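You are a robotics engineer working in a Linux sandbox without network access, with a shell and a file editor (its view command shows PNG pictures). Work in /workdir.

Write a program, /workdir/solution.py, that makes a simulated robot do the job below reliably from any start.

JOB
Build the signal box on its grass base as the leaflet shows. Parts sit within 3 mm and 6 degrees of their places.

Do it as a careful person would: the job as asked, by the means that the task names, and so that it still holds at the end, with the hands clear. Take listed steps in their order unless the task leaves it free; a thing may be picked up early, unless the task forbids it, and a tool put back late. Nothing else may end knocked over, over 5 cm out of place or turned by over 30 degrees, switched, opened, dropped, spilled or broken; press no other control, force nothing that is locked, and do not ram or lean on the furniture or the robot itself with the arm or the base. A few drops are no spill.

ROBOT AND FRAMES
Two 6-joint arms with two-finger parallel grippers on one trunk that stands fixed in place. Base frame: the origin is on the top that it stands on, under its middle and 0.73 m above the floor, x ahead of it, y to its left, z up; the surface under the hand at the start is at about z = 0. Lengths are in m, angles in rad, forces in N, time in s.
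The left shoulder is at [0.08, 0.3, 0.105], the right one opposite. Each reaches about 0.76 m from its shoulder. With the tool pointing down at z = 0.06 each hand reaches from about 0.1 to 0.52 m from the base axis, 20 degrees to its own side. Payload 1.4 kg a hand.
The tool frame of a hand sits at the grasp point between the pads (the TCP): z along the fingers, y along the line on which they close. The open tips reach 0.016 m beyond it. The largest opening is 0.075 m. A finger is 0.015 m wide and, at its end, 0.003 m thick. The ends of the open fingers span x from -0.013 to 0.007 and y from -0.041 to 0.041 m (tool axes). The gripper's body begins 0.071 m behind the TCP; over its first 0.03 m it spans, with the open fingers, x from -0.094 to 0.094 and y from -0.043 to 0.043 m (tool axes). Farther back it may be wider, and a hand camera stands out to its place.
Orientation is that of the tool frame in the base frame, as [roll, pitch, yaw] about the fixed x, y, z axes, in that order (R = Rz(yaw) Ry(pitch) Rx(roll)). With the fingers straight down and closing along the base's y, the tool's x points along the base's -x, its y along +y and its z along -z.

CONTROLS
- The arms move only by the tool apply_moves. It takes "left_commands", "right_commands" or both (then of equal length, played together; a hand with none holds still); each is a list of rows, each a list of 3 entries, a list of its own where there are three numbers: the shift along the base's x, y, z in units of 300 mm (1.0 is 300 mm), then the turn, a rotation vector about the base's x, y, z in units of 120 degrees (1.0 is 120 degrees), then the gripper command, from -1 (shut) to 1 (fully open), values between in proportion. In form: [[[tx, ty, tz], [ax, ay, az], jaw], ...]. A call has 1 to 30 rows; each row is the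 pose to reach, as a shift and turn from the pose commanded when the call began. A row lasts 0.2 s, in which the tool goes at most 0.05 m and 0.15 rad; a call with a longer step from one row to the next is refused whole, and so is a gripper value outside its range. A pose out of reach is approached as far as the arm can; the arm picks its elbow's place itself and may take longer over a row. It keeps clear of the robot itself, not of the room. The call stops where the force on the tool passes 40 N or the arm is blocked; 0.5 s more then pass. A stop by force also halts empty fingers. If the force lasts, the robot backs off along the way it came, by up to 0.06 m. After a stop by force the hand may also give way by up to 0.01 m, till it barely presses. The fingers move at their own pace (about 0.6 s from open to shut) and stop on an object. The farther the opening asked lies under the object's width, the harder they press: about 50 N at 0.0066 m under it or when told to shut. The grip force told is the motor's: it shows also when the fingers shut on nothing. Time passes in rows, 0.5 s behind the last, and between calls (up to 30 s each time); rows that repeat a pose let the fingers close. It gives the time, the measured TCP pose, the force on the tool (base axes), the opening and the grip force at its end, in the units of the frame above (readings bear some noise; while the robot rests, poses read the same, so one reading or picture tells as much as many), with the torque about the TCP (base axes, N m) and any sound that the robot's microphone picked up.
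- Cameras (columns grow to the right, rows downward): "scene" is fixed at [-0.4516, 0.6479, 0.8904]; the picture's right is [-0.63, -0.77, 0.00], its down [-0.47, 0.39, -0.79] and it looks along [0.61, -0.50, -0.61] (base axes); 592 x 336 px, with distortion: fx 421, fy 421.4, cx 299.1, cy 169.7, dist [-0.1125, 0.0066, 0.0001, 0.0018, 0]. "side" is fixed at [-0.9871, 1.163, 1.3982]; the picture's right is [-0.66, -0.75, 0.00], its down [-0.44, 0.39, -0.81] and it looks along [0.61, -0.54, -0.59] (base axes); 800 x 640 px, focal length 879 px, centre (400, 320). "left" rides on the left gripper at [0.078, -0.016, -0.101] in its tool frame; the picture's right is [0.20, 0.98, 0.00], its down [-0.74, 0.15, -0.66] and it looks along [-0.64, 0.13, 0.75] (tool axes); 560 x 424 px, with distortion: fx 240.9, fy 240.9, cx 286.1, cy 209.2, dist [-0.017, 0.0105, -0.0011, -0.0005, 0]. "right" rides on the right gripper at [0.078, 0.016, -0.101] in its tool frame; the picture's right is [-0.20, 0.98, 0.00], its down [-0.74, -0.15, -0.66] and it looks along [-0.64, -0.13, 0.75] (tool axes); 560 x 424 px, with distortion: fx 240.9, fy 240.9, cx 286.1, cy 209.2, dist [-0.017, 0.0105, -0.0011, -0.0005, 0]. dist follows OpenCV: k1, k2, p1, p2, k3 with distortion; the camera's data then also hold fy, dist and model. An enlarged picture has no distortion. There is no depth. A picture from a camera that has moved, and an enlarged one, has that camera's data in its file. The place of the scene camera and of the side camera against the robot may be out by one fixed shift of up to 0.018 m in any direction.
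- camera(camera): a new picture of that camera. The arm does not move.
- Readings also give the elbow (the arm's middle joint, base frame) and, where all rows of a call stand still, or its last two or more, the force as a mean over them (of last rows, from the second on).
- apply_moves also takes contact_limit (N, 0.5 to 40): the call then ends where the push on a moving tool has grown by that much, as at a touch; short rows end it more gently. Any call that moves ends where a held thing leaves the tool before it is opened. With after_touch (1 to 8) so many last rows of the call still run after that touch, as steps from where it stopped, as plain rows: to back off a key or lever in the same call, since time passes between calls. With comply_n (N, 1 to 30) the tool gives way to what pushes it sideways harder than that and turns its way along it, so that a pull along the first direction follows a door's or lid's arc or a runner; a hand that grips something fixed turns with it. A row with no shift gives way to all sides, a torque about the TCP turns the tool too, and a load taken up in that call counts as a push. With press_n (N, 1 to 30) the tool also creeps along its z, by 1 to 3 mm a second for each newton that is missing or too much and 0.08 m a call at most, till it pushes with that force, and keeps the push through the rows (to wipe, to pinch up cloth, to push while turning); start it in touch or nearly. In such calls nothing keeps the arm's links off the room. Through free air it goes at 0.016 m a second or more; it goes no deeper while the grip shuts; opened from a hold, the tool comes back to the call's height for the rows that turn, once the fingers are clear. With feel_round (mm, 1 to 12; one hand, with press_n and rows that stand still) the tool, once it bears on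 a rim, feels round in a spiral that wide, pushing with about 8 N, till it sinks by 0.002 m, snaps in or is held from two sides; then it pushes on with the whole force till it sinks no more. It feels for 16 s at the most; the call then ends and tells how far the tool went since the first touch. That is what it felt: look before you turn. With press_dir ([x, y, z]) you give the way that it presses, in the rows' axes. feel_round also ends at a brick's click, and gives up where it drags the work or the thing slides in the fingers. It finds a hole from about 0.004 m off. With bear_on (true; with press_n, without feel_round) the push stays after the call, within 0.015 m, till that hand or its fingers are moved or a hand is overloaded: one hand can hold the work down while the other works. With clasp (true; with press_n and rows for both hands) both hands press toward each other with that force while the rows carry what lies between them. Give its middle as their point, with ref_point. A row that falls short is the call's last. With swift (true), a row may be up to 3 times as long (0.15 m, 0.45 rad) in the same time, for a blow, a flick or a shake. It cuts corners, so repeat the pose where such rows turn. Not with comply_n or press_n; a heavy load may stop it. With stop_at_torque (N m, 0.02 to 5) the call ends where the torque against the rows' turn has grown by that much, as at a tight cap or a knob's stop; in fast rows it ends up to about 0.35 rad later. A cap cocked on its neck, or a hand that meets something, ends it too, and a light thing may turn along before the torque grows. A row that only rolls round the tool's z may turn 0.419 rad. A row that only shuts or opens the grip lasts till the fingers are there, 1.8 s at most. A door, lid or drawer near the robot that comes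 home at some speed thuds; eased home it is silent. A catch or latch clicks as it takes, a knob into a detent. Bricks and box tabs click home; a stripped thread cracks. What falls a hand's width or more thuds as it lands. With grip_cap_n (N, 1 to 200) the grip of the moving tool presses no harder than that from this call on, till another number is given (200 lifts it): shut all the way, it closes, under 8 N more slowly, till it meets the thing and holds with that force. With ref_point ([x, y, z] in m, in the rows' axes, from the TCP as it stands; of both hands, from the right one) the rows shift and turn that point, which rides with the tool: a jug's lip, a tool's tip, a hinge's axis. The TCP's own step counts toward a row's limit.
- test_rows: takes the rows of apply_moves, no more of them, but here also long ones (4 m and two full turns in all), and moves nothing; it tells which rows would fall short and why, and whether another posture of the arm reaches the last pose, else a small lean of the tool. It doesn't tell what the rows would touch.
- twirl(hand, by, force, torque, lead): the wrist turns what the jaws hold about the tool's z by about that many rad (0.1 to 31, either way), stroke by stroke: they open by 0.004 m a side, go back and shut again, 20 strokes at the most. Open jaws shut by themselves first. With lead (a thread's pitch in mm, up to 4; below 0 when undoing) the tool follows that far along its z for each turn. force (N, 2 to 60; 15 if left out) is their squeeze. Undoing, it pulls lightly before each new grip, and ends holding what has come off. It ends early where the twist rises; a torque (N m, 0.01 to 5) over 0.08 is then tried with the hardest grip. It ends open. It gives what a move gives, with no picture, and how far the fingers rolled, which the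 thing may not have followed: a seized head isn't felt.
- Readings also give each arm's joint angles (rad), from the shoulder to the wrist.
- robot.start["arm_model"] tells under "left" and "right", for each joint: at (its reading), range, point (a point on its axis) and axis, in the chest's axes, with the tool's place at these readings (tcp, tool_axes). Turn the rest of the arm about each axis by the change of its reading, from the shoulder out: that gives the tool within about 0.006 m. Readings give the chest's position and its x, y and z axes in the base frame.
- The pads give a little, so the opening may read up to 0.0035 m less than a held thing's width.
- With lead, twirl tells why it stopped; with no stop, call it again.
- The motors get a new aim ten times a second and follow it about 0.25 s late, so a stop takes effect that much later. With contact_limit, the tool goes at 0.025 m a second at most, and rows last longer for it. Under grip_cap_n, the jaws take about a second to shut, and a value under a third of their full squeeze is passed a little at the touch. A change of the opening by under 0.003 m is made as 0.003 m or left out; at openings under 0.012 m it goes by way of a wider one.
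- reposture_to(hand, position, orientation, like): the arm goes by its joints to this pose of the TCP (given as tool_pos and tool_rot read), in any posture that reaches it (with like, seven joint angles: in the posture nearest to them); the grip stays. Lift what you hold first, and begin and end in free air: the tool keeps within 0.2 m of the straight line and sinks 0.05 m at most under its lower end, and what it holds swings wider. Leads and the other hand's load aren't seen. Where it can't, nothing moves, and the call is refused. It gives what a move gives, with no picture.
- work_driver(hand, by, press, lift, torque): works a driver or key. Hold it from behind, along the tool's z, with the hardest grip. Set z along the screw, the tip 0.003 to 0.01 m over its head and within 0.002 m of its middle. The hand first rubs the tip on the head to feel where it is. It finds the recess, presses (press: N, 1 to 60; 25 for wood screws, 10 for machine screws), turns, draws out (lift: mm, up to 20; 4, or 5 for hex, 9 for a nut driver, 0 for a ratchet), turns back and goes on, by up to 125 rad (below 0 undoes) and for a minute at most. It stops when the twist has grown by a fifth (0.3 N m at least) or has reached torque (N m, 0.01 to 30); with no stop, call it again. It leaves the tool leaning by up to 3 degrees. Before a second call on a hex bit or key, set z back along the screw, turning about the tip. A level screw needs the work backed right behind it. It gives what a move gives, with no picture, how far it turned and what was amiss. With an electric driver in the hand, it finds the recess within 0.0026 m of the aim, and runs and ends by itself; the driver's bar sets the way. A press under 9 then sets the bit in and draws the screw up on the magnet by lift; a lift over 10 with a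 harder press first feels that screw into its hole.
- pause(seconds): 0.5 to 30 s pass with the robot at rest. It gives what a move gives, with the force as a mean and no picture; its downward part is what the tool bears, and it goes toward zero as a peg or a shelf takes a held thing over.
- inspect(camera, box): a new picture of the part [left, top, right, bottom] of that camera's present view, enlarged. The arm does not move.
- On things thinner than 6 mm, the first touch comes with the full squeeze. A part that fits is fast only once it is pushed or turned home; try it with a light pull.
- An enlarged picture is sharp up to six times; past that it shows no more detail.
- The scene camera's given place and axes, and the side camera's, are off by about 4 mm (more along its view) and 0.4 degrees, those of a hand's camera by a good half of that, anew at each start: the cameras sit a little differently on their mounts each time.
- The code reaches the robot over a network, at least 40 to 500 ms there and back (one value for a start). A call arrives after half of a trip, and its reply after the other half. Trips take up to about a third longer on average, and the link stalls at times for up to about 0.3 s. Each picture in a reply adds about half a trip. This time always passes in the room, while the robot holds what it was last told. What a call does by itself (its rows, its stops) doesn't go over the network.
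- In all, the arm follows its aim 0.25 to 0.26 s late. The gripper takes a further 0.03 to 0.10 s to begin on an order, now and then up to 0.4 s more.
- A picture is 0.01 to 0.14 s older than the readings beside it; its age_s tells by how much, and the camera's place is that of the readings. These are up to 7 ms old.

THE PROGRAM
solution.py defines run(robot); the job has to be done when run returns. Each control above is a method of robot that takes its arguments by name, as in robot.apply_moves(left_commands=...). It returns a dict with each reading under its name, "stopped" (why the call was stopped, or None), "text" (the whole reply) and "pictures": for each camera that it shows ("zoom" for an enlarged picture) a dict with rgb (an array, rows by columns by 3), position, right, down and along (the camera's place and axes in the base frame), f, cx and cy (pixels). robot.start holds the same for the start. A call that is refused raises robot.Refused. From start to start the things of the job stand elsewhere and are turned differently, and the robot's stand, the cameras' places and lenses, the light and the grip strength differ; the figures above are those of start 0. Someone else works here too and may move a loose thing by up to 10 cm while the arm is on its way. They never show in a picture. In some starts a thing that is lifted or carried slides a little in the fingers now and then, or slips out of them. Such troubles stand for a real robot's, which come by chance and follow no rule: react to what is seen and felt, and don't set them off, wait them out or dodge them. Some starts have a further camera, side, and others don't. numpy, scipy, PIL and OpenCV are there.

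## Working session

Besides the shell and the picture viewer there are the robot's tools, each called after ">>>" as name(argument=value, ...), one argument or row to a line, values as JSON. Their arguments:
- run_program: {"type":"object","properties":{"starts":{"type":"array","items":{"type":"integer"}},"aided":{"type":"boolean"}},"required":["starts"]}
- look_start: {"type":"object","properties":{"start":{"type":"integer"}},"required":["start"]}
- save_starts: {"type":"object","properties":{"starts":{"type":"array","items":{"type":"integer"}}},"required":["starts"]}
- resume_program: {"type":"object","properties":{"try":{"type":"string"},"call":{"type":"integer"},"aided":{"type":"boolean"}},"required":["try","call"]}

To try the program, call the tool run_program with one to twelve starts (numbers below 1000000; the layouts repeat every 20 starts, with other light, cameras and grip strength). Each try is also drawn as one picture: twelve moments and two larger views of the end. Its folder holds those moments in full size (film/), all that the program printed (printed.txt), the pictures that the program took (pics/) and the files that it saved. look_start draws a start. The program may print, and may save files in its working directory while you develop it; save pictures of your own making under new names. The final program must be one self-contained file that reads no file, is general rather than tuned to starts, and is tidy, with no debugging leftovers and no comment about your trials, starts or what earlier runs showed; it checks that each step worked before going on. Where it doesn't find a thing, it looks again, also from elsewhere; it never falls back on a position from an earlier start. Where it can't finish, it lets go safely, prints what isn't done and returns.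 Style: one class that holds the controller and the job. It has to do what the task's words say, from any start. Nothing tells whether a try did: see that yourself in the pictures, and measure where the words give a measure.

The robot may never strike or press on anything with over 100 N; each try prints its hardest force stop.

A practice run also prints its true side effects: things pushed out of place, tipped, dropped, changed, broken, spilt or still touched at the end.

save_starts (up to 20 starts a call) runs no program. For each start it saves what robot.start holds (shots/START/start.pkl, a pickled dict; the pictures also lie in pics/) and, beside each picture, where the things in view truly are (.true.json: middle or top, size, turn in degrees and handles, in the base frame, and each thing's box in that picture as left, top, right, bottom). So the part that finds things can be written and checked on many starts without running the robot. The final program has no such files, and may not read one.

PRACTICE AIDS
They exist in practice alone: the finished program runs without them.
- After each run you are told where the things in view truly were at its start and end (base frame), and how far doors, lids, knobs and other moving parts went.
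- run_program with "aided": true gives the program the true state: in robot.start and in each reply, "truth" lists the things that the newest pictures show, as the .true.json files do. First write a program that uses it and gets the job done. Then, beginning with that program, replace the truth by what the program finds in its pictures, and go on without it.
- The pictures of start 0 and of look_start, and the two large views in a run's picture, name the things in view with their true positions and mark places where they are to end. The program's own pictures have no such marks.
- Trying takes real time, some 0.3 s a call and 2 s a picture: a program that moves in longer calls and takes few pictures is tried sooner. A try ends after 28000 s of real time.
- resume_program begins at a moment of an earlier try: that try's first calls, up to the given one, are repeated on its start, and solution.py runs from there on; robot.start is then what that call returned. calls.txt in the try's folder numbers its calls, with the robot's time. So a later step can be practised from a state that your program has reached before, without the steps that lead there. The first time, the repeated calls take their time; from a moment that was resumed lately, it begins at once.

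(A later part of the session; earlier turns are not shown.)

```bash
cd /workdir; tail -c +58400 src/f_job.py; cat src/c_parts.py
```

```text
# ---------------------------------------------------------------- the kit (mm; origin under the middle of each part)

def both(half):
    return -half, half


def corner_boxes(xs, ys, zs, paint, top=None):
    return [box(a * np.array(xs), b * np.array(ys), zs, paint, top) for a in (1, -1) for b in (1, -1)]


def pinch(middle, axis, width, cost=0.0):
    """Two faces that the pads can take, around a point of the part."""
    return SimpleNamespace(middle=np.array(middle) * MM, axis=np.array(axis, float), width=width * MM, cost=cost)


def pinches_round(heights, width, count, cost=0.0):
    return [pinch((0, 0, z), (np.cos(a), np.sin(a), 0), width, cost) for z in heights for a in np.arange(count) * np.pi / count]


def part(pieces, solid=None, pinches=(), place=None, entry=0, turns=1, reversible=False, lies=(), on="base"):
    """A part's looks and, where simpler, its solid; its place on the part that bears it and the height above that at
    which it enters; in how many turns about its upright it is the same, and whether upside down; the sides it can fall on."""
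    thing = model(pieces)
    thing.solid, thing.pinches, thing.place, thing.entry = body(solid or pieces), pinches, place, entry * MM
    thing.round, thing.on = turns > 4, on
    thing.rests = pose(turn=np.array([(0, 0, 0), *lies]) * DEG)
    thing.half_turns = pose(thing.middle) @ pose(turn=np.pi * np.eye(3)) @ pose(-thing.middle)
    thing.twins = pose(turn=np.outer(np.arange(turns), (0, 0, 2 * np.pi / turns)))
    if reversible:
        thing.twins = np.r_[thing.twins, thing.twins @ thing.half_turns[0]]
    return thing


def wall(half, place, openings=()):
    slab = [box(both(half), both(2.5), (0, 54), "brick", "red")]
    trim = [decal for x, w, z0, z1, paint in openings for decal in (
        box((x - w, x + w), both(2.6), (z0, z1), "cream"),
        box((x - w + 1.5, x + w - 1.5), both(2.7), (z0 + 1.5 * (z0 > 0), z1 - 3.4), paint))]
    faces = [pinch((x, 0, z), (0, 1, 0), 5, abs(x) / 20) for x in (-12, 0, 12) for z in (36, 44)]
    edges = [pinch((x, y, 27), (0, 0, 1), 54) for x in both(half - 10) + both(0.6 * half) for y in both(1)]
    ends = [pinch((0, y, 27), (1, 0, 0), 55) for y in both(1) if half < 30]
    return part(slab + trim, slab, faces + edges + ends, place, entry=54, turns=2, reversible=not openings, lies=[(90, 0, 0)])


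def make_kit():
    X, Y, Z = np.eye(3)
    sides = [(90, 0, 0), (-90, 0, 0)]
    kit = {}

    slab = [box(both(102), both(66), (0, 16.2), "earth", "grass")]
    posts = [p for xs, ys, z in (((52.5, 62.4), (28.4, 38.3), 70), ((48.5, 52.5), (24.4, 28.4), 69.2),
                                 ((58.4, 62.4), (24.4, 28.4), 69.2), ((48.5, 52.5), (34.3, 38.3), 69.2))
             for p in corner_boxes(xs, ys, (16, z), "brick", "red")]
    kit["base"] = part(slab + posts + [box(both(62.4), both(38.3), (15, 16.3), "stone")]
                       + kerb(79.7, -9, 11.7, 43.8, 4, (16, 19.8), "stone") + ring(-82.6, -22.2, (10.8, 13.7), (16, 21), "stone"),
                       slab + corner_boxes((48.5, 62.4), (24.4, 38.3), (16, 70), "brick")
                       + [box((64, 95.5), (-57, 39), (16, 20), "stone"), box((-96, -69), (-36, -8.5), (16, 21), "stone")])

    barrel = [lathe([(8.2, 0), (9.7, 1.5), (9.7, 26)], "barrel")]
    kit["butt"] = part(barrel + [lathe([(9.9, z), (9.9, z + 2)], "black") for z in (5, 19)], barrel,
                       pinches_round((13, 17, 21), 19.4, 12) + [pinch((0, 0, 13), Z, 26, 1)], at(-82.6, -22.2, 16), entry=5, turns=24, lies=sides[:1])

    parapet = [piece([(x, y, z) for x in (6, 11) for y, z in ((-43, 0), (43, 0), (43, 78), (15, 78), (-43, 21))], "brick", "stone")]
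    steps = [box((-11, 6), (-43 + 6.4 * i, -43 + 6.4 * (i + 1) if i < 9 else 43), (0, 6.2 * (i + 1)), "brick", "stone") for i in range(10)]
    flight = [piece([(x, y, z) for x in (-11, 6) for y, z in ((-43, 0), (43, 0), (43, 62), (14.6, 62), (-43, 6.2))], "brick")]
    kit["stairs"] = part(parapet + steps, parapet + flight,
                         [pinch((0, y, z), X, 22) for y, z in ((8, 38), (16, 46), (24, 46))] + [pinch((8.5, y, 70), X, 5, 1) for y in (20, 28)]
                         + [pinch((8.5, -18, 39), X, 5, 4), pinch((-6, 28, 31), Z, 62, 3)],
                         at(79.7, -9, 16), entry=5, lies=[(0, 90, 0), (0, -90, 0), (-90, 0, 0)])

    kit["short wall"] = wall(27.5, at(55.45, 0, 16, 90))
    kit["long wall"] = wall(51.5, at(0, 31.35, 16))
    kit["door wall"] = wall(27.5, at(-55.45, 0, 16, 90), [(0, 10.6, 0, 41.4, "green")])
    kit["window wall"] = wall(51.5, at(0, -31.35, 16), [(x, 8.6, 16.3, 41.3, "black") for x in (-28, 0, 28)])

    deck = [box(both(47), both(23), (0, 5), "board"), box(both(62), both(38), (5, 9), "board"),
            box(both(56), both(33), (9, 13), "board"), box((-19, 11), (8, 22), (13, 33), "desk")]
    kit["floor"] = part(deck + kerb(-8, -17, 28.4, 7.4, 3.2, (13, 16), "slate") + ring(36, 14.1, (8.6, 11.6), (13, 16.7), "slate"),
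                        deck + [box((-40, 24), (-28, -6), (12, 16), "slate"), box((24.5, 47.5), (2.5, 25.5), (12, 17), "slate")],
                        [pinch((-4, 15, 26), Y, 14), pinch((-4, 15, 26), X, 30, 0.5)], at(0, 0, 65), entry=5)

    kit["stove"] = part([lathe([(7.5, 0), (7.5, 18.2), (5.6, 21.8)], "black"), lathe([(2.4, 21.8), (2.4, 33)], "black", 12)], None,
                        pinches_round((12,), 15, 12) + pinches_round((27,), 4.8, 12, 6), at(36, 14.1, 13), entry=4, turns=24, lies=sides[:1], on="floor")

    frame_ = [box(both(28), both(7), (0, 11), "black")]
    levers = [box((8 * i - 25.5, 8 * i - 22.5), both(1.5), (11, 23.7), paint)
              for i, paint in enumerate(("yellow", "red", "blue", "cream", "blue", "red", "yellow"))]
    kit["levers"] = part(frame_ + levers, frame_ + [box(both(25.5), both(1.5), (11, 30), "black")],
                         [pinch((0, 0, 9), Y, 14), pinch((0, 0, 7), X, 56, 4)], at(-8, -17, 13), entry=4, turns=2, lies=sides[:1], on="floor")

    bars = [box((x - 1, x + 1), (s * 36.2, s * 37.8), (15, 39), "green") for x in np.arange(-2, 3) * 19.4 for s in (1, -1)]
    kit["cabin"] = part(kerb(0, 0, 58, 34, 4, (0, 15), "cream") + kerb(0, 0, 58, 34, 4, (39, 44), "cream") + bars
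                        + corner_boxes((57.9, 62.2), (33.9, 38.2), (0, 44.1), "green") + corner_boxes((60.2, 61.8), (10, 12), (15, 39), "green")
                        + [box((61, 62.3), (13, 33.4), (2, 39), "green")], kerb(0, 0, 58, 34, 4, (0, 44), "cream"),
                        [pinch((x, s * 36, 38), Y, 4, abs(x) / 20) for s in (1, -1) for x in (-15, 0, 15)]
                        + [pinch((s * 60, 0, 38), X, 4, 1.5) for s in (1, -1)], at(0, 0, 9), entry=4, lies=sides, on="floor")

    hip = piece([(x, y, z) for a, b, z in ((68, 44, 8.2), (46, 10.2, 27)) for x in both(a) for y in both(b)], "slate")
    kit["roof"] = part([box(both(57), both(33), (0, 5), "cream"), box(both(68), both(44), (5, 8.2), "cream"), hip,
                        box(both(18), both(7), (26, 39.4), "cream")] + kerb(36, 0, 7.5, 7.5, 3.2, (26, 32), "slate"), None,
                       [pinch((0, 0, 34), Y, 14)], at(0, 0, 39), entry=5, on="cabin")

    kit["chimney"] = part([box(both(7), both(7), (0, 28.5), "brick", "red"), lathe([(4.4, 28.5), (3.8, 38)], "clay", 12)], None,
                          pinches_round((15, 21), 14, 2) + pinches_round((25,), 14, 2, 1) + pinches_round((33,), 8.3, 4, 2), at(36, 0, 26), entry=6, turns=4, lies=sides[:1], on="roof")
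    return kit


def panel(pieces, sides):
    """A pale thing that is found by the contrast along some of its sides, each given by its ends and the way inward."""
    thing = part(pieces)
    thing.rim = np.concatenate([np.linspace(a, b, 20) for a, b, _ in sides]) * MM
    thing.inward = np.repeat([inward for _, _, inward in sides], 20, 0)
    return thing


def make_furniture():
    board = panel([box(both(155), both(125), (0, 8), "board"), box((148, 155), both(125), (8, 26), "wood", "board")],
                  [((-155, -120, 8), (-155, 120, 8), (1, 0, 0))] + [((-150, 125 * s, 8), (130, 125 * s, 8), (0, -s, 0)) for s in both(1)])
    leaflet = panel([piece([(x, y, z) for x, z in ((0, 0), (135, 265), (193, 0)) for y in both(210)], "stone")],
                    [((0, 0, 0), (0, 205 * s, 0), (0.45, 0, 0.89)) for s in both(1)]
                    + [((3, 210 * s, 6), (70, 210 * s, 137), (0, -s, 0)) for s in both(1)])
    plates = [box((24, 96), (y - 100, y + 100), (0, 4), "robot") for y in both(300)]
    columns = [[(60 + 40 * np.cos(a), y + 40 * np.sin(a), z) for z in (60, 0, 145) for a in np.arange(8) * np.pi / 4] for y in both(300)]
    shunned = [piece([*plate.points / MM, *column[:8]], "robot") for plate, column in zip(plates, columns)]
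    columns = [piece(column, "robot") for column in columns]
    return {"wall board": board, "roof board": board, "leaflet": leaflet, "feet": part(plates + columns, shunned + columns)}
```

```bash
cd /workdir; cat src/d_vis.py
```

```text
# ---------------------------------------------------------------- pictures

FRONT = 0.56                  # how far ahead things are looked for


def paint_table():
    """For each cell of the colour grid, how strongly it speaks for each paint (clipped log odds)."""
    cells = np.stack(np.indices(GRID_SIZE), -1).reshape(-1, 3).astype("f4") * GRID_STEP + GRID_START
    density = np.zeros((len(cells), len(PAINT)), "f4")
    for paint, share, (red, green, light), (red_slope, green_slope, coupling), deviations in COLOURS:
        d_light = cells[:, 2] - light
        d_red = cells[:, 0] - red - red_slope * d_light
        d_green = cells[:, 1] - green - green_slope * d_light - coupling * d_red
        square = ((np.c_[d_red, d_green, d_light] / deviations) ** 2).sum(1)
        density[:, PAINT[paint]] += share * (1 + square / 8) ** -5.5 / np.prod(deviations)
    usual = 0.3 * density[:, PAINT["wood"]] + 0.7 * density.mean(1) + 0.02
    return np.log(np.minimum(0.08 + density / usual[:, None], 5))


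def prepare(picture):
    """A picture without distortion, with its pixels sorted into the colour grid."""
    rgb, f = picture["rgb"], picture["f"]
    centre = np.array([picture["cx"], picture["cy"]]) - 0.5
    if picture.get("dist") is not None:
        lens, ideal = (np.array([[f, 0, centre[0]], [0, fy, centre[1]], [0, 0, 1]]) for fy in (picture.get("fy", f), f))
        maps = cv2.initUndistortRectifyMap(lens, np.array(picture["dist"], float), None, ideal, rgb.shape[1::-1], cv2.CV_32FC1)
        rgb = cv2.remap(rgb, *maps, cv2.INTER_CUBIC, borderMode=cv2.BORDER_REPLICATE)
    image = cv2.GaussianBlur(rgb.astype("f4"), (0, 0), 0.6)
    r, g, b = np.log(image + 8).transpose(2, 0, 1)
    cell = np.rint((np.dstack([r - g, g - b, (r + g + b) / 3]) - GRID_START) / GRID_STEP).astype(int)
    return SimpleNamespace(image=image, f=f, centre=centre, size=np.array(rgb.shape[1::-1]),
                           cells=np.ravel_multi_index(tuple(cell.transpose(2, 0, 1)), GRID_SIZE, "clip").astype("i4"),
                           told=frame(picture["position"], picture["right"], picture["down"], picture["along"]))


def pixels(view, points):
    return points[..., :2] / np.maximum(points[..., 2:], MM) * view.f + view.centre


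def within(view, px, border=0):
    return (px[..., 0] > border) & (px[..., 1] > border) & (px[..., 0] < view.size[0] - 1 - border) & (px[..., 1] < view.size[1] - 1 - border)


def pixel_index(view, px):
    column, row = (np.clip(px[..., i] + 0.5, 0, view.size[i] - 1).astype("i4") for i in (0, 1))
    return row * view.size[0] + column


def odds(view, px, paints):
    return view.table.ravel()[view.cells.ravel()[pixel_index(view, px)] * len(PAINT) + paints]


def flow(view, T, points):
    """How the pixels of a thing's points move with its twist: one 2 x 6 matrix a point."""
    seen = carry(T, points)
    depth = np.maximum(seen[:, 2], 10 * MM)[:, None, None]
    shift = (T[:2, :3] - seen[:, :2, None] / depth * T[2, :3]) * view.f / depth
    return np.concatenate([shift, np.cross(points[:, None], shift)], 2)


def outline(view, scene, taps, most):
    """Visible edge points of the scene's first thing, with the paints due at pixel offsets across each edge."""
    shape, T = scene[0]
    edge = shape.edge
    seen, turned = carry(T, edge.points), edge.directions @ T[:3, :3].T
    facing = np.einsum("ijk,ik->ij", edge.sides @ T[:3, :3].T, seen) < 0
    depth, px = np.maximum(seen[:, 2:], MM), pixels(view, seen)
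    along = turned[:, :2] - seen[:, :2] / depth * turned[:, 2:]
    length = norm(along) * edge.step * view.f / depth[:, 0]
    shown = np.where(edge.smooth, facing[:, 0] != facing[:, 1], facing.any(1)) & (seen[:, 2] > 0.02) & within(view, px, 5)
    shown &= ~view.arms[pixel_index(view, px)]
    i = np.flatnonzero(shown & (norm(along) > 0.15) & (edge.phase < length / max(2.5, length[shown].sum() / most)))
    i = i[cast(scene, (px[i] - view.centre) / view.f)[0] > seen[i, 2] - 0.4 * MM]
    along = along[i] / norm(along[i])[:, None]
    across = np.c_[-along[:, 1], along[:, 0]]
    offsets = np.r_[-np.array(taps[::-1]), taps]
    spots = px[i, None] + across[:, None] * offsets[:, None]
    depth, index, paint, normal = (a.reshape((len(i), len(offsets)) + a.shape[1:])
                                   for a in cast(scene, (spots.reshape(-1, 2) - view.centre) / view.f))
    a, b = len(taps) - 1, len(taps)
    contrast = paint[:, a] != paint[:, b]
    broken = ((normal[:, a] * normal[:, b]).sum(1) < 0.8) | (np.abs(np.minimum(depth[:, a], 9) - np.minimum(depth[:, b], 9)) > 3 * MM)
    good = (contrast | broken) & ((index[:, a] == 0) | (index[:, b] == 0)) & (paint != PAINT["robot"]).all(1)
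    return SimpleNamespace(points=edge.points[i][good], px=px[i][good], along=along[good], across=across[good],
                           spots=spots[good], paints=paint[good], contrast=contrast[good])


def coarse_step(view, scene, offset, prior, reach, rng):
    """The twist that lays the thing's paints best on the picture, by a random search that narrows."""
    edge = outline(view, scene, [1.3, max(3, reach / 5), max(5, reach / 2)], 350)
    if len(edge.px) < 8:
        return np.zeros(6)
    J = flow(view, scene[0][1], edge.points)
    stiffness = inv(prior)
    scatter = np.linalg.cholesky(inv(stiffness + np.einsum("iak,ial->kl", J, J) / len(J) / (reach / 2) ** 2))
    taps = rng.permutation(edge.paints.size)[:420]
    spots, paints = edge.spots.reshape(-1, 2)[taps].astype("f4"), edge.paints.ravel()[taps].astype("i4")
    J = J[taps // 6].reshape(-1, 6).astype("f4")
    best = np.zeros((1, 6))
    for scale, count in ((1, 700), (0.4, 250), (0.2, 250), (0.1, 200)):
        twists = np.r_[best, best[rng.integers(len(best), size=count)] + scale * rng.normal(size=(count, 6)) @ scatter.T]
        moved = spots + (twists.astype("f4") @ J.T).reshape(len(twists), -1, 2)
        score = 150 * odds(view, moved, paints).mean(1) - 0.5 * (((twists + offset) @ stiffness) * (twists + offset)).sum(1)
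        best = twists[np.argsort(-score)[:8]]
    return best[0]


def fine_step(view, scene, offset, prior, reach):
    """One robust least-squares step onto the picture's edges, with its information and the share that fits."""
    edge = outline(view, scene, [1.3, 3], 1100)
    if len(edge.px) < 8:
        return None
    steps = np.arange(-reach - 1.5, reach + 1.6, 0.5)
    lines = edge.px[:, None] + edge.across[:, None] * steps[:, None]
    profile = sum(cv2.remap(view.image, (lines + edge.along[:, None] * s).astype("f4"), None, cv2.INTER_LINEAR,
                            borderMode=cv2.BORDER_REPLICATE) for s in (-1.5, 0, 1.5)) / 3
    slope, steps = norm(profile[:, 4:] - profile[:, :-4]), steps[3:-3]
    before, peak, after = slope[:, :-2], slope[:, 1:-1], slope[:, 2:]
    spots = edge.spots[:, None] + (edge.across[:, None] * steps[:, None])[:, :, None]
    due, swapped = (odds(view, spots, paints[:, None]).mean(2) for paints in (edge.paints, edge.paints[:, ::-1]))
    merit = (peak >= np.maximum(before, after)) * peak / (peak + 30) / (1 + np.exp(-2 * due)) / (1 + np.exp(2 * (swapped - due)))
    pick = np.arange(len(merit)), (merit * np.exp(-(steps / reach) ** 2)).argmax(1)
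    bend = np.minimum(before[pick] - 2 * peak[pick] + after[pick], -1e-6)
    miss = steps[pick[1]] + np.clip(0.25 * (before[pick] - after[pick]) / bend, -0.25, 0.25)
    J = np.einsum("ia,iak->ik", edge.across, flow(view, scene[0][1], edge.points))
    stiffness, twist = inv(prior), np.zeros(6)
    for width in np.geomspace(reach, max(1, reach / 3), 6):
        weight = merit[pick] / (1 + ((miss - J @ twist) / width) ** 2) ** 2
        information, pull = J.T @ (weight[:, None] * J), J.T @ (weight * miss)
        twist = np.linalg.solve(information + stiffness, pull - stiffness @ offset)
    fits = (np.abs(miss - J @ twist) < 1.3) & (merit[pick] > 0.15)
    return SimpleNamespace(twist=twist, information=information, edge=edge, fits=fits,
                           quality=(fits & edge.contrast).sum() / (edge.contrast.sum() + 4))


def align(view, scene, prior, rng):
    """Fits the scene's first thing to the picture, starting at its pose there, which has the given covariance."""
    shape, start = scene[0]
    J = flow(view, start, shape.box)
    reach = min(2.5 * np.sqrt(np.median(np.einsum("iak,kl,ial->i", J, prior, J))), 200)
    T, fit = start, None
    while reach > 4:
        T = T @ nudge(coarse_step(view, [(shape, T)] + scene[1:], twist_of(inv(start) @ T), prior, reach, rng))
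        reach /= 2.5
    for reach in (4, 3, 2):
        fit = fine_step(view, [(shape, T)] + scene[1:], twist_of(inv(start) @ T), prior, reach)
        if fit is None:
            return None
        T = fit.pose = T @ nudge(fit.twist)
    return fit


def coarse_rays(view):
    """The rays of every third pixel, and a function that spreads what they meet over all pixels."""
    grid = np.stack(np.meshgrid(*(np.arange(1, size, 3) for size in view.size)), -1)

    def mask(hits, rim=0):
        hits = cv2.dilate(hits.reshape(grid.shape[:2]).astype("f4"), np.ones((2 * rim + 1, 2 * rim + 1)))
        return cv2.resize(hits, view.size.tolist()).ravel() > 0.1

    return (grid.reshape(-1, 2) - view.centre) / view.f, mask


def blocked(middles, radii, rays):
    """Which rays meet one of some balls in front of the camera."""
    along = np.c_[rays, np.ones(len(rays))] @ middles.T / np.sqrt(1 + (rays ** 2).sum(1, keepdims=True))
    return ((along > 0) & ((middles ** 2).sum(1) - along ** 2 < radii ** 2)).any(1)


def account(view, hiding, bearing, sides):
    """Notes which pixels are free to show something new, being on the bench and not of a thing that hides it,
    and how well the bare wood, or a thing that may bear it, accounts for their colours."""
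    rays, mask = coarse_rays(view)
    _, index, paints, _ = cast(hiding + bearing, rays)
    world = np.c_[rays, np.ones(len(rays))] @ view.camera[:3, :3].T
    x, y, _ = (view.camera[:3, 3] + world * (view.camera[2, 3] / np.maximum(-world[:, 2:], 1e-3))).T
    borne, off = index >= len(hiding), (x > FRONT + 0.02) | (x < 0) | (y < sides[0]) | (y > sides[1])
    view.clear = ~(view.arms | mask((index >= 0) & ~borne))
    view.free = view.clear & ~mask(off & ~borne)
    cells = view.cells.ravel()
    view.usual = np.maximum(view.table[cells[:, None], [PAINT["wood"], PAINT["board"]]].max(1), -1)
    for paint in np.unique(paints[borne]):
        near = mask(borne & (paints == paint), 1)
        view.usual[near] = np.maximum(view.usual[near], view.table[cells[near], paint])


def support(view, px, paints):
    """Which pixels are free, and how much more they speak for these paints than for what is usual there."""
    index = pixel_index(view, px)
    votes = view.table.ravel()[view.cells.ravel()[index] * len(PAINT) + paints] - view.usual[index]
    return view.free[index] & within(view, px), np.maximum(votes, -0.8)


def paintwork(view, thing, A, B):
    """Where a thing's outside would look different at two poses, how much more each pixel speaks for the first."""
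    rays = coarse_rays(view)[0]
    (depth_a, _, a, _), (depth_b, _, b, _), (outside, *_) = (cast([(shape, inv(view.camera) @ T)] + view.around, rays)
                                                             for shape, T in ((thing, A), (thing, B), (thing.solid, A)))
    px = rays * view.f + view.centre
    telling = (a != b) & (np.minimum(depth_a, depth_b) < outside + 1.5 * MM) & ~view.arms[pixel_index(view, px)]
    return (odds(view, px, a) - odds(view, px, b))[telling]


def level_poses(spots):
    """Poses from rows of x, y, z and yaw."""
    return pose(spots[..., :3], spots[..., 3:4] * (0, 0, 1))


def guesses(thing, rest, views, rng, highest, lean):
    """Poses at which a thing agrees best with the views' colours, the best first. It rests on a given side,
    up to some height above the table, and leans by about so much."""
    normals, paints = thing.skin.normals @ rest[:3, :3].T, thing.skin.paints
    weights = ((normals[:, 2] > -0.5 - lean) & (paints != PAINT["board"])) / np.sqrt(np.bincount(paints)[paints])
    used = rng.choice(len(paints), 120, p=weights / weights.sum())
    rest = pose(-np.r_[carry(rest, thing.skin.points[used]).mean(0)[:2], carry(rest, thing.solid.probes)[:, 2].min()]) @ rest
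    points, normals, paints = carry(rest, thing.skin.points[used]).astype("f4"), normals[used].astype("f4"), paints[used]

    def placed(spots):
        return level_poses(spots) @ pose(turn=spots[:, [4, 5, 5]] * (1, 1, 0))

    def score(spots):
        total, poses = 0, placed(spots)
        for view in views:
            T = (inv(view.camera) @ poses).astype("f4")
            seen = carry(T, points)
            facing = -np.einsum("nik,nik->ni", normals @ T[:, :3, :3].transpose(0, 2, 1), seen)
            free, votes = support(view, pixels(view, seen), paints)
            weights = free * np.maximum(facing, 0) / np.einsum("nik,nik->ni", seen, seen)
            total += weights.sum(1) * np.log1p((weights * votes).sum(1) / (weights.sum(1) + 1e-6))
        corners = carry(poses @ rest, thing.box)
        return total - 1e6 * (np.maximum(corners[..., 0].max(1) - FRONT, 0) + np.maximum(-corners[..., 2].min(1) - 0.006, 0))

    seeds = []
    for view in views:
        px, sample = rng.uniform(0, view.size, (40000, 2)), rng.integers(len(used), size=40000)
        hot = np.multiply(*support(view, px, paints[sample])) > 1.5
        rays = np.c_[(px[hot] - view.centre) / view.f, np.ones(hot.sum())] @ view.camera[:3, :3].T
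        spots = np.c_[np.zeros((len(rays), 2)), highest * rng.random(len(rays)) ** 3, rng.uniform(-np.pi, np.pi, len(rays)),
                      lean * rng.normal(size=(len(rays), 2))]
        local = carry(placed(spots), points[sample[hot], None])[:, 0]
        hits = view.camera[:3, 3] + rays * ((local[:, 2] - view.camera[2, 3]) / np.minimum(rays[:, 2], -1e-3))[:, None]
        seeds.append(np.c_[(hits - local)[:, :2], spots[:, 2:]])
    seeds = rng.permutation(np.concatenate(seeds))[:4000]
    if not len(seeds):
        return []
    size = norm(thing.half)
    spots = seeds[distinct(placed(seeds) @ rest, score(seeds), thing, 0.6 * size)]
    for step in np.geomspace(0.25 * size + 2 * MM, MM, 16 if lean else 8):
        turn = 1.5 * step / size
        steps = rng.normal(size=(len(spots), 28, 6)) * (step, step, min(step, highest / 6), turn, turn * bool(lean), turn * bool(lean))
        steps[:, :4] = np.outer(np.arange(4), (0, 0, 0, np.pi / 2, 0, 0))
        steps[:, 4:10, :2] = np.c_[np.cos(spots[:, 3]), np.sin(spots[:, 3])][:, None] * rng.normal(size=(len(spots), 6, 1)) * size / 2
        tried = spots[:, None] + steps
        tried[..., 2] = tried[..., 2].clip(0, highest)
        scores = score(tried.reshape(-1, 6)).reshape(len(spots), -1)
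        spots = tried[np.arange(len(spots)), scores.argmax(1)]
    poses = placed(spots) @ rest
    return list(poses[distinct(poses, scores.max(1), thing, 0.3 * size)])


def panel_near(thing, middle, views, rng):
    """The pose near a point at which a panel's rim has the most contrast."""
    spots = np.array([[*middle[:2], 0, 0]])
    for step, count in zip(np.geomspace(0.05, 0.002, 7), (3000, 600, 400, 300, 300, 200, 200)):
        spots = spots[rng.integers(len(spots), size=count)] + rng.normal(size=(count, 4)) * (step, step, 0, 2 * step)
        points, total = thing.rim + np.array([1, -1])[:, None, None, None] * thing.inward * (step / 3 + MM), 0
        for view in views:
            px = pixels(view, carry(inv(view.camera) @ level_poses(spots), points))
            index = pixel_index(view, px)
            light, clear = np.log(view.image[..., 2].ravel()[index] + 8), (view.clear[index] & within(view, px)).all(0)
            total += (np.clip(light[0] - light[1], -0.4, 0.4) * clear).sum(1)
        spots = spots[np.argsort(-total)[:10]]
    return level_poses(spots[0])


def distinct(poses, scores, thing, apart):
    """The indices of the best poses, leaving out each that lies near a better one."""
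    corners, left, kept = carry(poses, thing.box), np.argsort(-scores), []
    while len(left) and len(kept) < 20:
        kept.append(left[0])
        alike = carry(poses[left[0]] @ thing.twins, thing.box)
        left = left[norm(corners[left, None] - alike).mean(2).min(1) > apart]
    return kept
```

```bash
cd /workdir; cat src/a_math.py src/b_geo.py src/e_arm.py; head -c 1500 src/b_col.py
```

```text
from contextlib import suppress
from functools import lru_cache
from types import SimpleNamespace

import cv2
import numpy as np
from scipy.linalg import block_diag
from scipy.spatial import ConvexHull
from scipy.spatial.transform import Rotation

MM, DEG = 0.001, np.pi / 180
HANDS = ("left", "right")
DOWN = np.diag([-1.0, 1.0, -1.0, 1.0])


# ---------------------------------------------------------------- poses

def pose(shift=(0, 0, 0), turn=(0, 0, 0)):
    """Homogeneous transforms from shifts and rotation vectors; both may be batches."""
    shift, turn = np.broadcast_arrays(np.asarray(shift, float), np.asarray(turn, float))
    T = np.zeros(shift.shape[:-1] + (4, 4))
    T[..., :3, :3] = Rotation.from_rotvec(turn.reshape(-1, 3).copy()).as_matrix().reshape(T.shape[:-2] + (3, 3))
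    T[..., :3, 3], T[..., 3, 3] = shift, 1
    return T


def at(x=0, y=0, z=0, yaw=0):
    """A level pose from millimetres and degrees."""
    return pose(np.array([x, y, z]) * MM, (0, 0, yaw * DEG))


def nudge(twist):
    return pose(twist[..., :3], twist[..., 3:])


def twist_of(T):
    return np.r_[T[:3, 3], Rotation.from_matrix(T[:3, :3]).as_rotvec()]


def inv(T):
    return np.linalg.inv(T)


def carry(T, points):
    return points @ np.swapaxes(T[..., :3, :3], -1, -2) + T[..., None, :3, 3]


def raised(T, height):
    return pose(np.multiply.outer(height, (0, 0, 1))) @ T


def adjoint(T):
    A = np.zeros((6, 6))
    A[:3, :3] = A[3:, 3:] = T[:3, :3]
    A[:3, 3:] = np.cross(T[:3, 3], T[:3, :3], axisb=0, axisc=0)
    return A


def spread(mm, deg):
    """Covariance of a pose from its deviations along and about the three axes."""
    return np.diag(np.r_[np.ones(3) * mm * MM, np.ones(3) * deg * DEG] ** 2)


def about(T, covariance):
    """A covariance given in the frame T, seen from the frame that T is given in."""
    return adjoint(T) @ covariance @ adjoint(T).T


def frame(position, x, y, z):
    u, _, v = np.linalg.svd(np.c_[x, y, z])
    T = pose(position)
    T[:3, :3] = u @ v
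    return T


def norm(vectors):
    return np.linalg.norm(vectors, axis=-1)


# ---------------------------------------------------------------- shapes, as unions of convex pieces (mm)

def piece(points, paint, top=None, smooth=False):
    points = np.array(points, float) * MM
    hull = ConvexHull(points)
    first = (hull.equations[:, :3] @ hull.equations[:, :3].T > 1 - 1e-7).argmax(1)
    kept, face = np.unique(first, return_inverse=True)
    edges = [(*sorted(np.delete(corners, k)), face[i], face[j]) for i, corners in enumerate(hull.simplices)
             for k, j in enumerate(hull.neighbors[i]) if j > i and face[i] != face[j]]
    planes = hull.equations[kept]
    paints = np.where(planes[:, 2] > 0.5, PAINT[top or paint], PAINT[paint])
    return SimpleNamespace(points=points, planes=planes, paints=paints, edges=sorted(edges), smooth=smooth,
                           facets=hull.simplices, face=face)


def box(xs, ys, zs, paint, top=None):
    return piece([(x, y, z) for x in xs for y in ys for z in zs], paint, top)


def lathe(profile, paint, sides=20):
    angles = np.arange(sides) * 2 * np.pi / sides
    return piece([(r * np.cos(a), r * np.sin(a), z) for r, z in profile for a in angles], paint, smooth=True)


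def kerb(x, y, half_x, half_y, width, zs, paint):
    return [side for s in (1, -1) for side in (
        box((x - half_x - width, x + half_x + width), (y + s * half_y, y + s * (half_y + width)), zs, paint),
        box((x + s * half_x, x + s * (half_x + width)), (y - half_y, y + half_y), zs, paint))]


def ring(x, y, radii, zs, paint):
    angles = np.linspace(0, 2 * np.pi, 17)
    return [piece([(x + r * np.cos(a), y + r * np.sin(a), z) for r in radii for z in zs for a in angles[i:i + 2]], paint)
            for i in range(16)]


def body(pieces, spacing=4 * MM):
    """Pieces joined for ray casting and distances, with probe points along their edges."""
    most = max(len(p.planes) for p in pieces)
    planes = np.array([np.pad(p.planes, ((0, most - len(p.planes)), (0, 0)), "edge") for p in pieces])
    paints = np.array([np.pad(p.paints, (0, most - len(p.paints)), "edge") for p in pieces])
    bounds = np.array([(p.points.min(0), p.points.max(0)) for p in pieces])
    corners = np.array([[(x, y, z) for x in b[:, 0] for y in b[:, 1] for z in b[:, 2]] for b in bounds])
    low, high = bounds[:, 0].min(0), bounds[:, 1].max(0)
    box_corners = np.array([(x, y, z) for x in (low[0], high[0]) for y in (low[1], high[1]) for z in (low[2], high[2])])
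    probes = np.concatenate([np.linspace(*p.points[[a, b]], 2 + int(norm(p.points[a] - p.points[b]) / spacing))
                             for p in pieces for a, b, _, _ in p.edges])
    return SimpleNamespace(planes=planes, paints=paints, corners=corners, box=box_corners, probes=np.unique(probes.round(5), axis=0),
                           middle=(low + high) / 2, half=(high - low) / 2)


def distance(shape, points):
    """Distance of points from a shape, below zero inside it."""
    planes = shape.planes.astype("f4").transpose(1, 0, 2)
    heights = planes.reshape(-1, 4) @ np.c_[points, np.ones(len(points))].astype("f4").T
    return heights.reshape(planes.shape[:2] + (len(points),)).max(0).min(0)


def nearness(shape, points):
    """Like distance, for points in any layout; far from the shape, its bounding box stands in for it."""
    distances = (np.abs(points - shape.middle) - shape.half).max(-1)
    near = distances < 0.05
    distances[near] = np.maximum(distances[near], distance(shape, points[near]))
    return distances


def gap(moving, poses, fixed, T):
    """The clearance between a shape at several poses and a fixed one."""
    relative = inv(T) @ poses
    gaps = (np.abs(carry(relative, moving.middle[None])[:, 0] - fixed.middle) - fixed.half
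            - np.abs(relative[:, :3, :3]) @ moving.half).max(1)
    near = gaps < 0.04
    if near.any():
        gaps[near] = np.minimum(nearness(fixed, carry(relative[near], moving.probes)).min(1),
                                nearness(moving, carry(inv(relative[near]), fixed.probes)).min(1))
    return gaps


def model(pieces):
    """A body with sample points on its open edges and faces."""
    shape = body(pieces)
    step = np.clip(norm(shape.half) / 50, 1 * MM, 4 * MM)
    rng = np.random.default_rng(0)
    edges, facets = [], []
    for p in pieces:
        for a, b, f, g in p.edges:
            along, sides = p.points[b] - p.points[a], p.planes[[f, g], :3]
            count = round(norm(along) / step)
            edges += [(p.points[a] + along * (i + 0.5) / count, along / norm(along), sides,
                       p.smooth and sides[0] @ sides[1] > 0.8) for i in range(count)]
        facets += [(p.points[corners], p.planes[f, :3], p.paints[f]) for corners, f in zip(p.facets, p.face)]
    points, directions, sides, smooth = map(np.array, zip(*edges))
    bare = distance(shape, points + 0.05 * MM * sides.sum(1)) > 0.01 * MM
    shape.edge = SimpleNamespace(points=points[bare], directions=directions[bare], sides=sides[bare],
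                                 smooth=smooth[bare], step=step, phase=np.cumsum(bare)[bare] * 0.618034 % 1)
    corners, normals, paints = map(np.array, zip(*facets))
    areas = norm(np.cross(corners[:, 1] - corners[:, 0], corners[:, 2] - corners[:, 0])) / 2
    picks = rng.choice(len(areas), 3000, p=areas / areas.sum())
    points = np.einsum("ij,ijk->ik", rng.dirichlet((1, 1, 1), len(picks)), corners[picks])
    bare = distance(shape, points + 0.05 * MM * normals[picks]) > 0.01 * MM
    shape.skin = SimpleNamespace(points=points[bare], normals=normals[picks][bare], paints=paints[picks][bare],
                                 area=areas.sum() / len(picks))
    return shape


def cast(scene, rays):
    """What rays (x/z, y/z) meet in a scene of (shape, pose in the camera): depth, index, paint and normal."""
    depth, index = np.full(len(rays), np.inf), np.full(len(rays), -1)
    paint, normal = np.full(len(rays), PAINT["wood"]), np.zeros((len(rays), 3))
    directions = np.c_[rays, np.ones(len(rays))]
    for k, (shape, T) in enumerate(scene):
        corners = carry(T, shape.corners)
        if corners[..., 2].max() < 5 * MM:
            continue
        flat = corners[..., :2] / np.maximum(corners[..., 2:], 2 * MM)
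        low, high = flat.min(1), flat.max(1)
        near = np.flatnonzero(((rays > low.min(0)) & (rays < high.max(0))).all(1))
        u, v = rays[near, :1], rays[near, 1:]
        ray, part = np.nonzero((u > low[:, 0]) & (u < high[:, 0]) & (v > low[:, 1]) & (v < high[:, 1]))
        if not len(ray):
            continue
        ray, normals = near[ray], shape.planes[..., :3] @ T[:3, :3].T
        slope = np.einsum("ipk,ik->ip", normals[part], directions[ray]) + 1e-12
        reach = (normals @ T[:3, 3] - shape.planes[..., 3])[part] / slope
        entries = np.where(slope < 0, reach, 0)
        entry, face = entries.max(1), entries.argmax(1)
        hits = np.flatnonzero((entry > 3 * MM) & (entry < depth[ray]) & (entry < np.where(slope > 0, reach, np.inf).min(1)))
        hits = hits[np.argsort(-entry[hits])]
        ray, part, face = ray[hits], part[hits], face[hits]
        depth[ray], index[ray], paint[ray], normal[ray] = entry[hits], k, shape.paints[part, face], normals[part, face]
    return depth, index, paint, normal



# ---------------------------------------------------------------- the arms

SHOULDER = {"left": pose((0.06, 0.3, 0.1052)), "right": pose((0.06, -0.3, 0.1052))}
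UPPER_ARM, FOREARM, WRIST, TCP = 0.264, 0.2522, 0.074, np.array([0.044, 0, 0.1663])
LINKS = np.array([(0, 0, 0), (0.02, 0, 0), (0, 0, UPPER_ARM), (0, 0, FOREARM), (0, 0, WRIST), (0, 0, 0)])
AXES = np.array([(0, 0, 1), (0, 1, 0), (0, 1, 0), (0, 1, 0), (-1, 0, 0), (0, 0, 1)])
LIMITS = np.array([(-2.0, -1.536, 0.2, -1.296, -1.536, -2.059), (2.0, 2.059, 2.814, 1.776, 1.536, 2.059)])
WIDEST = 0.075
EYE = {"left": "left eye", "right": "right eye"}
OTHER = {"left": "right", "right": "left"}

# Deviations of an arm's errors: its stand's pose, and for each joint its offset, its sag and its play.
PLAY = np.array([0.06, 0.06, 0.06, 0.15, 0.15, 0.15]) * DEG
ARM_DEVIATIONS = np.r_[np.array([8, 4, 2.5]) * MM, np.array([0.3, 0.3, 0.3, 0.6, 0.7, 0.8, 2.5, 2, 2]) * DEG, [0.03] * 6, PLAY]
USUAL_ERRORS = np.r_[np.zeros(12), 0, 0.03, 0.03, 0.055, 0.05, 0, np.zeros(6)]

# Balls that cover an arm: the link that carries each, its middle there and its radius (mm).
BALLS = np.array([(0, 0, 0, -50, 42), (0, 10, 0, 0, 56),
                  *[(1, 0, 0, z, 45) for z in (60, 110, 160, 210)], (2, -20, 0, 0, 68),
                  *[(2, -40, 0, z, 45) for z in (50, 100, 150, 200)], (3, 0, 0, 0, 48), (3, -45, 0, 70, 45), (4, 0, 0, 0, 42),
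                  (6, -44, 0, -120, 45), (6, -65, 0, -85, 60), (6, -15, 0, -85, 60), (6, 78, 0, -115, 42), (6, -15, 0, -25, 50)])
CAMERA_BODY = {"left": np.array([(0.076, -0.027, -0.118)]), "right": np.array([(0.076, 0.027, -0.118)])}
MAST = np.array([(-0.2 * z, 0, z, 0.05) for z in np.arange(0, 0.7, 0.05)])

# A finger's sections from the tip back, each as corners of tool x, tool z and the thickness there (mm).
FINGER = (((-9, 16, 2.5), (6.5, 16, 2.5)), ((8, -12, 7), (-33, -12, 5)), ((8, -35, 14.5), (-56, -38, 10)),
          ((8, -76, 31), (-94, -60, 16), (-94, -76, 31)))


def links(q):
    """The frames of the six links and of the tool, from the shoulder."""
    steps = pose(LINKS, AXES * q[..., None])
    frames = [steps[..., 0, :, :]]
    for i in range(1, 6):
        frames.append(frames[-1] @ steps[..., i, :, :])
    return np.stack(frames + [frames[-1] @ pose(TCP)], -3)


def joints_for(T):
    """The joint angles that bring the tool to poses given from the shoulder."""
    x, z = T[..., :3, 0], T[..., :3, 2]
    wrist = T[..., :3, 3] - T[..., :3, :3] @ TCP
    swing = np.arctan2(wrist[..., 1], wrist[..., 0])
    c, s = np.cos(swing), np.sin(swing)
    pitch = np.arctan2(z[..., 0] * c + z[..., 1] * s, z[..., 2]) % (2 * np.pi)
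    out = norm(wrist[..., :2]) - LINKS[1, 0] - WRIST * np.sin(pitch)
    up = wrist[..., 2] - WRIST * np.cos(pitch)
    elbow = np.arccos(np.clip((out ** 2 + up ** 2 - UPPER_ARM ** 2 - FOREARM ** 2) / (2 * UPPER_ARM * FOREARM), -1, 1))
    lift = np.arctan2(out, up) - np.arctan2(FOREARM * np.sin(elbow), UPPER_ARM + FOREARM * np.cos(elbow))
    level = np.stack([np.cos(pitch) * c, np.cos(pitch) * s, -np.sin(pitch)], -1)
    return np.stack([swing, lift, elbow, pitch - lift - elbow, np.arcsin(np.clip(z[..., 1] * c - z[..., 0] * s, -1, 1)),
                     np.arctan2((np.cross(level, x) * z).sum(-1), (level * x).sum(-1))], -1)


def outreach(q):
    """How far the wrist is in front of the shoulder's upright axis; near it, the arm may swing round either way."""
    return LINKS[1, 0] + np.sin(np.cumsum(q[..., 1:4], -1)) @ (UPPER_ARM, FOREARM, WRIST)


def leeway(q):
    return np.minimum(np.minimum(q - LIMITS[0], LIMITS[1] - q).min(-1), 4 * (outreach(q) - 0.06))


def cramped(poses):
    """Which poses are so near an arm's foot that the hand may meet the robot itself."""
    return (poses[..., 0, 3] < 0.155) & (np.abs(np.abs(poses[..., 1, 3]) - 0.3) < 0.14)


def off_foot(T):
    return at(x=40 * cramped(T)) @ T


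def bend(q, errors):
    """How far the joints truly are from their readings: offset, sag under the gripper's weight, and play."""
    pitches = np.cumsum(q[..., 1:4], -1)
    gripper = WRIST + 0.046 * np.cos(q[..., 4])
    reach = np.sin(pitches) * np.stack(np.broadcast_arrays(UPPER_ARM, FOREARM, gripper), -1)
    levers = np.zeros_like(q)
    levers[..., 1:4] = np.cumsum(reach[..., ::-1], -1)[..., ::-1]
    levers[..., 4] = 0.046 * np.sin(q[..., 4]) * np.cos(pitches[..., 2])
    return errors[..., 6:12] + errors[..., 12:18] * levers + errors[..., 18:24]


def true_links(hand, q, errors):
    return (SHOULDER[hand] @ nudge(errors[..., :6]))[..., None, :, :] @ links(q + bend(q, errors))


def balls(frames):
    """Middles and radii of the balls that cover an arm."""
    carriers = frames[..., BALLS[:, 0], :3, :]
    middles = np.einsum("...bij,bj->...bi", carriers[..., :3], BALLS[:, 1:4] * MM) + carriers[..., 3]
    return np.concatenate([middles, np.broadcast_to(BALLS[:, 4:] * MM, middles.shape[:-1] + (1,))], -1)


def ball_gap(a, b):
    return (norm(a[..., :, None, :3] - b[..., None, :, :3]) - a[..., :, None, 3] - b[..., None, :, 3]).min((-1, -2))


@lru_cache(None)
def gripper(hand, opening, spacing=1.0):
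    """The shape of a hand at an opening given in whole millimetres."""
    half, side = opening / 2, -16 if hand == "left" else 16
    fingers = [piece([(x, s * (half + y), z) for x, z, thickness in a + b for y in (0, thickness)], "robot")
               for s in (1, -1) for a, b in zip(FINGER, FINGER[1:])]
    camera = piece([(x, side + y, z) for y in both(22) for x, z in ((64, -110), (92, -84), (116, -110), (86, -140), (0, -112), (0, -140))], "robot")
    return body(fingers + [box((-97, 12), both(max(half + 35, 58)), (-117, -60), "robot"), camera,
                           box((-78, -10), both(34), (-205, -117), "robot")], spacing)


def coverage(cameras, points):
    """How well hand cameras show points in the part of the picture that the fingers leave free, and from which side."""
    x, y, z = np.moveaxis(carry(inv(cameras), points), -1, 0)
    sights = cameras[..., None, :3, 3] - points
    ranges = norm(sights)
    shown = (np.abs(x) < 1.05 * z) & (y > -0.8 * z) & (y < -0.1 * z)
    return shown * np.clip(0.33 / ranges, 0, 1) ** 2 * np.clip(1.5 * sights[..., 2] / ranges, 0, 1), sights / ranges[..., None]


def grasps_of(thing):
    """All tool poses at which the fingers can take a part, in its frame, with their widths and costs."""
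    pitches, depths = (a.ravel() for a in np.meshgrid(np.arange(0, 360, 7.5) * DEG, (1, 4, 8, 13)))
    leans = pose(turn=np.outer(pitches, (0, 1, 0))) @ pose(np.c_[0 * depths + 1.2, 0 * depths, depths - 16] * MM)
    found = []
    for pinch_ in thing.pinches:
        for y in (pinch_.axis, -pinch_.axis):
            z = np.array([0, 0, -1] if abs(y[2]) < 0.5 else [1, 0, 0])
            tools = frame(pinch_.middle, np.cross(y, z), y, z) @ leans
            free = np.minimum(*(gap(gripper("left", round(pinch_.width / MM) + extra), tools, thing.solid, np.eye(4)) for extra in (4, 8))) > MM
            found.append((tools[free], np.full(free.sum(), pinch_.width), pinch_.cost + ((14 - depths[free]) / 10) ** 3))
    return [np.concatenate(column) for column in zip(*found)]


def askew(angles):
    """Turns of the tool about its fingertips that tilt the line on which they close; a light part swings into line as they do."""
    return at(z=11) @ pose(turn=np.multiply.outer(angles, (1, 0, 0))) @ at(z=-11)


def apart(thing, A, B):
    """How far a thing's corners lie apart at two poses, at the most."""
    return norm(carry(A, thing.box) - carry(B, thing.box)).max(-1)

# ---------------------------------------------------------------- paints

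# A colour is (log red/green, log green/blue, mean log level). Each row is one cluster of a paint: its share,
# its middle, how the first two drift with the level and the second with the first, and the three deviations.
COLOURS = (
    ("wood", 0.20, (0.17, 0.37, 4.60), (-0.16, -0.31, 1.25), (0.131, 0.124, 0.57)),
    ("wood", 0.80, (0.20, 0.37, 4.94), (-0.12, -0.12, 0.76), (0.048, 0.050, 0.26)),
    ("board", 0.06, (0.29, 0.49, 4.33), (-0.16, -0.29, 1.74), (0.084, 0.083, 0.50)),
    ("board", 0.94, (0.15, 0.35, 5.15), (-0.14, -0.18, 0.80), (0.050, 0.053, 0.23)),
    ("grass", 1.00, (-0.21, 0.77, 4.51), (0.07, -0.10, -0.03), (0.049, 0.056, 0.29)),
    ("green", 0.29, (-0.43, 0.83, 2.98), (0.11, 0.17, -0.25), (0.207, 0.118, 0.27)),
    ("green", 0.71, (-0.33, 0.74, 3.77), (0.41, -0.34, 0.04), (0.273, 0.099, 0.49)),
    ("brick", 0.18, (0.86, 0.30, 2.81), (0.80, 0.44, 0.17), (0.239, 0.096, 0.36)),
    ("brick", 0.36, (1.00, 0.60, 3.70), (-0.21, -0.12, 0.16), (0.101, 0.098, 0.35)),
    ("brick", 0.46, (0.53, 0.43, 4.10), (-0.23, -0.13, 0.38), (0.117, 0.087, 0.49)),
    ("red", 0.15, (1.75, 0.31, 3.41), (-0.68, 0.16, 0.05), (0.296, 0.152, 0.37)),
    ("red", 0.85, (0.83, 0.45, 4.57), (-0.28, -0.13, 0.27), (0.072, 0.045, 0.27)),
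    ("stone", 0.12, (0.08, 0.19, 4.53), (0.00, -0.04, 0.47), (0.042, 0.048, 0.33)),
    ("stone", 0.88, (0.03, 0.10, 5.17), (-0.01, -0.05, 0.29), (0.036, 0.038, 0.22)),
    ("cream
```

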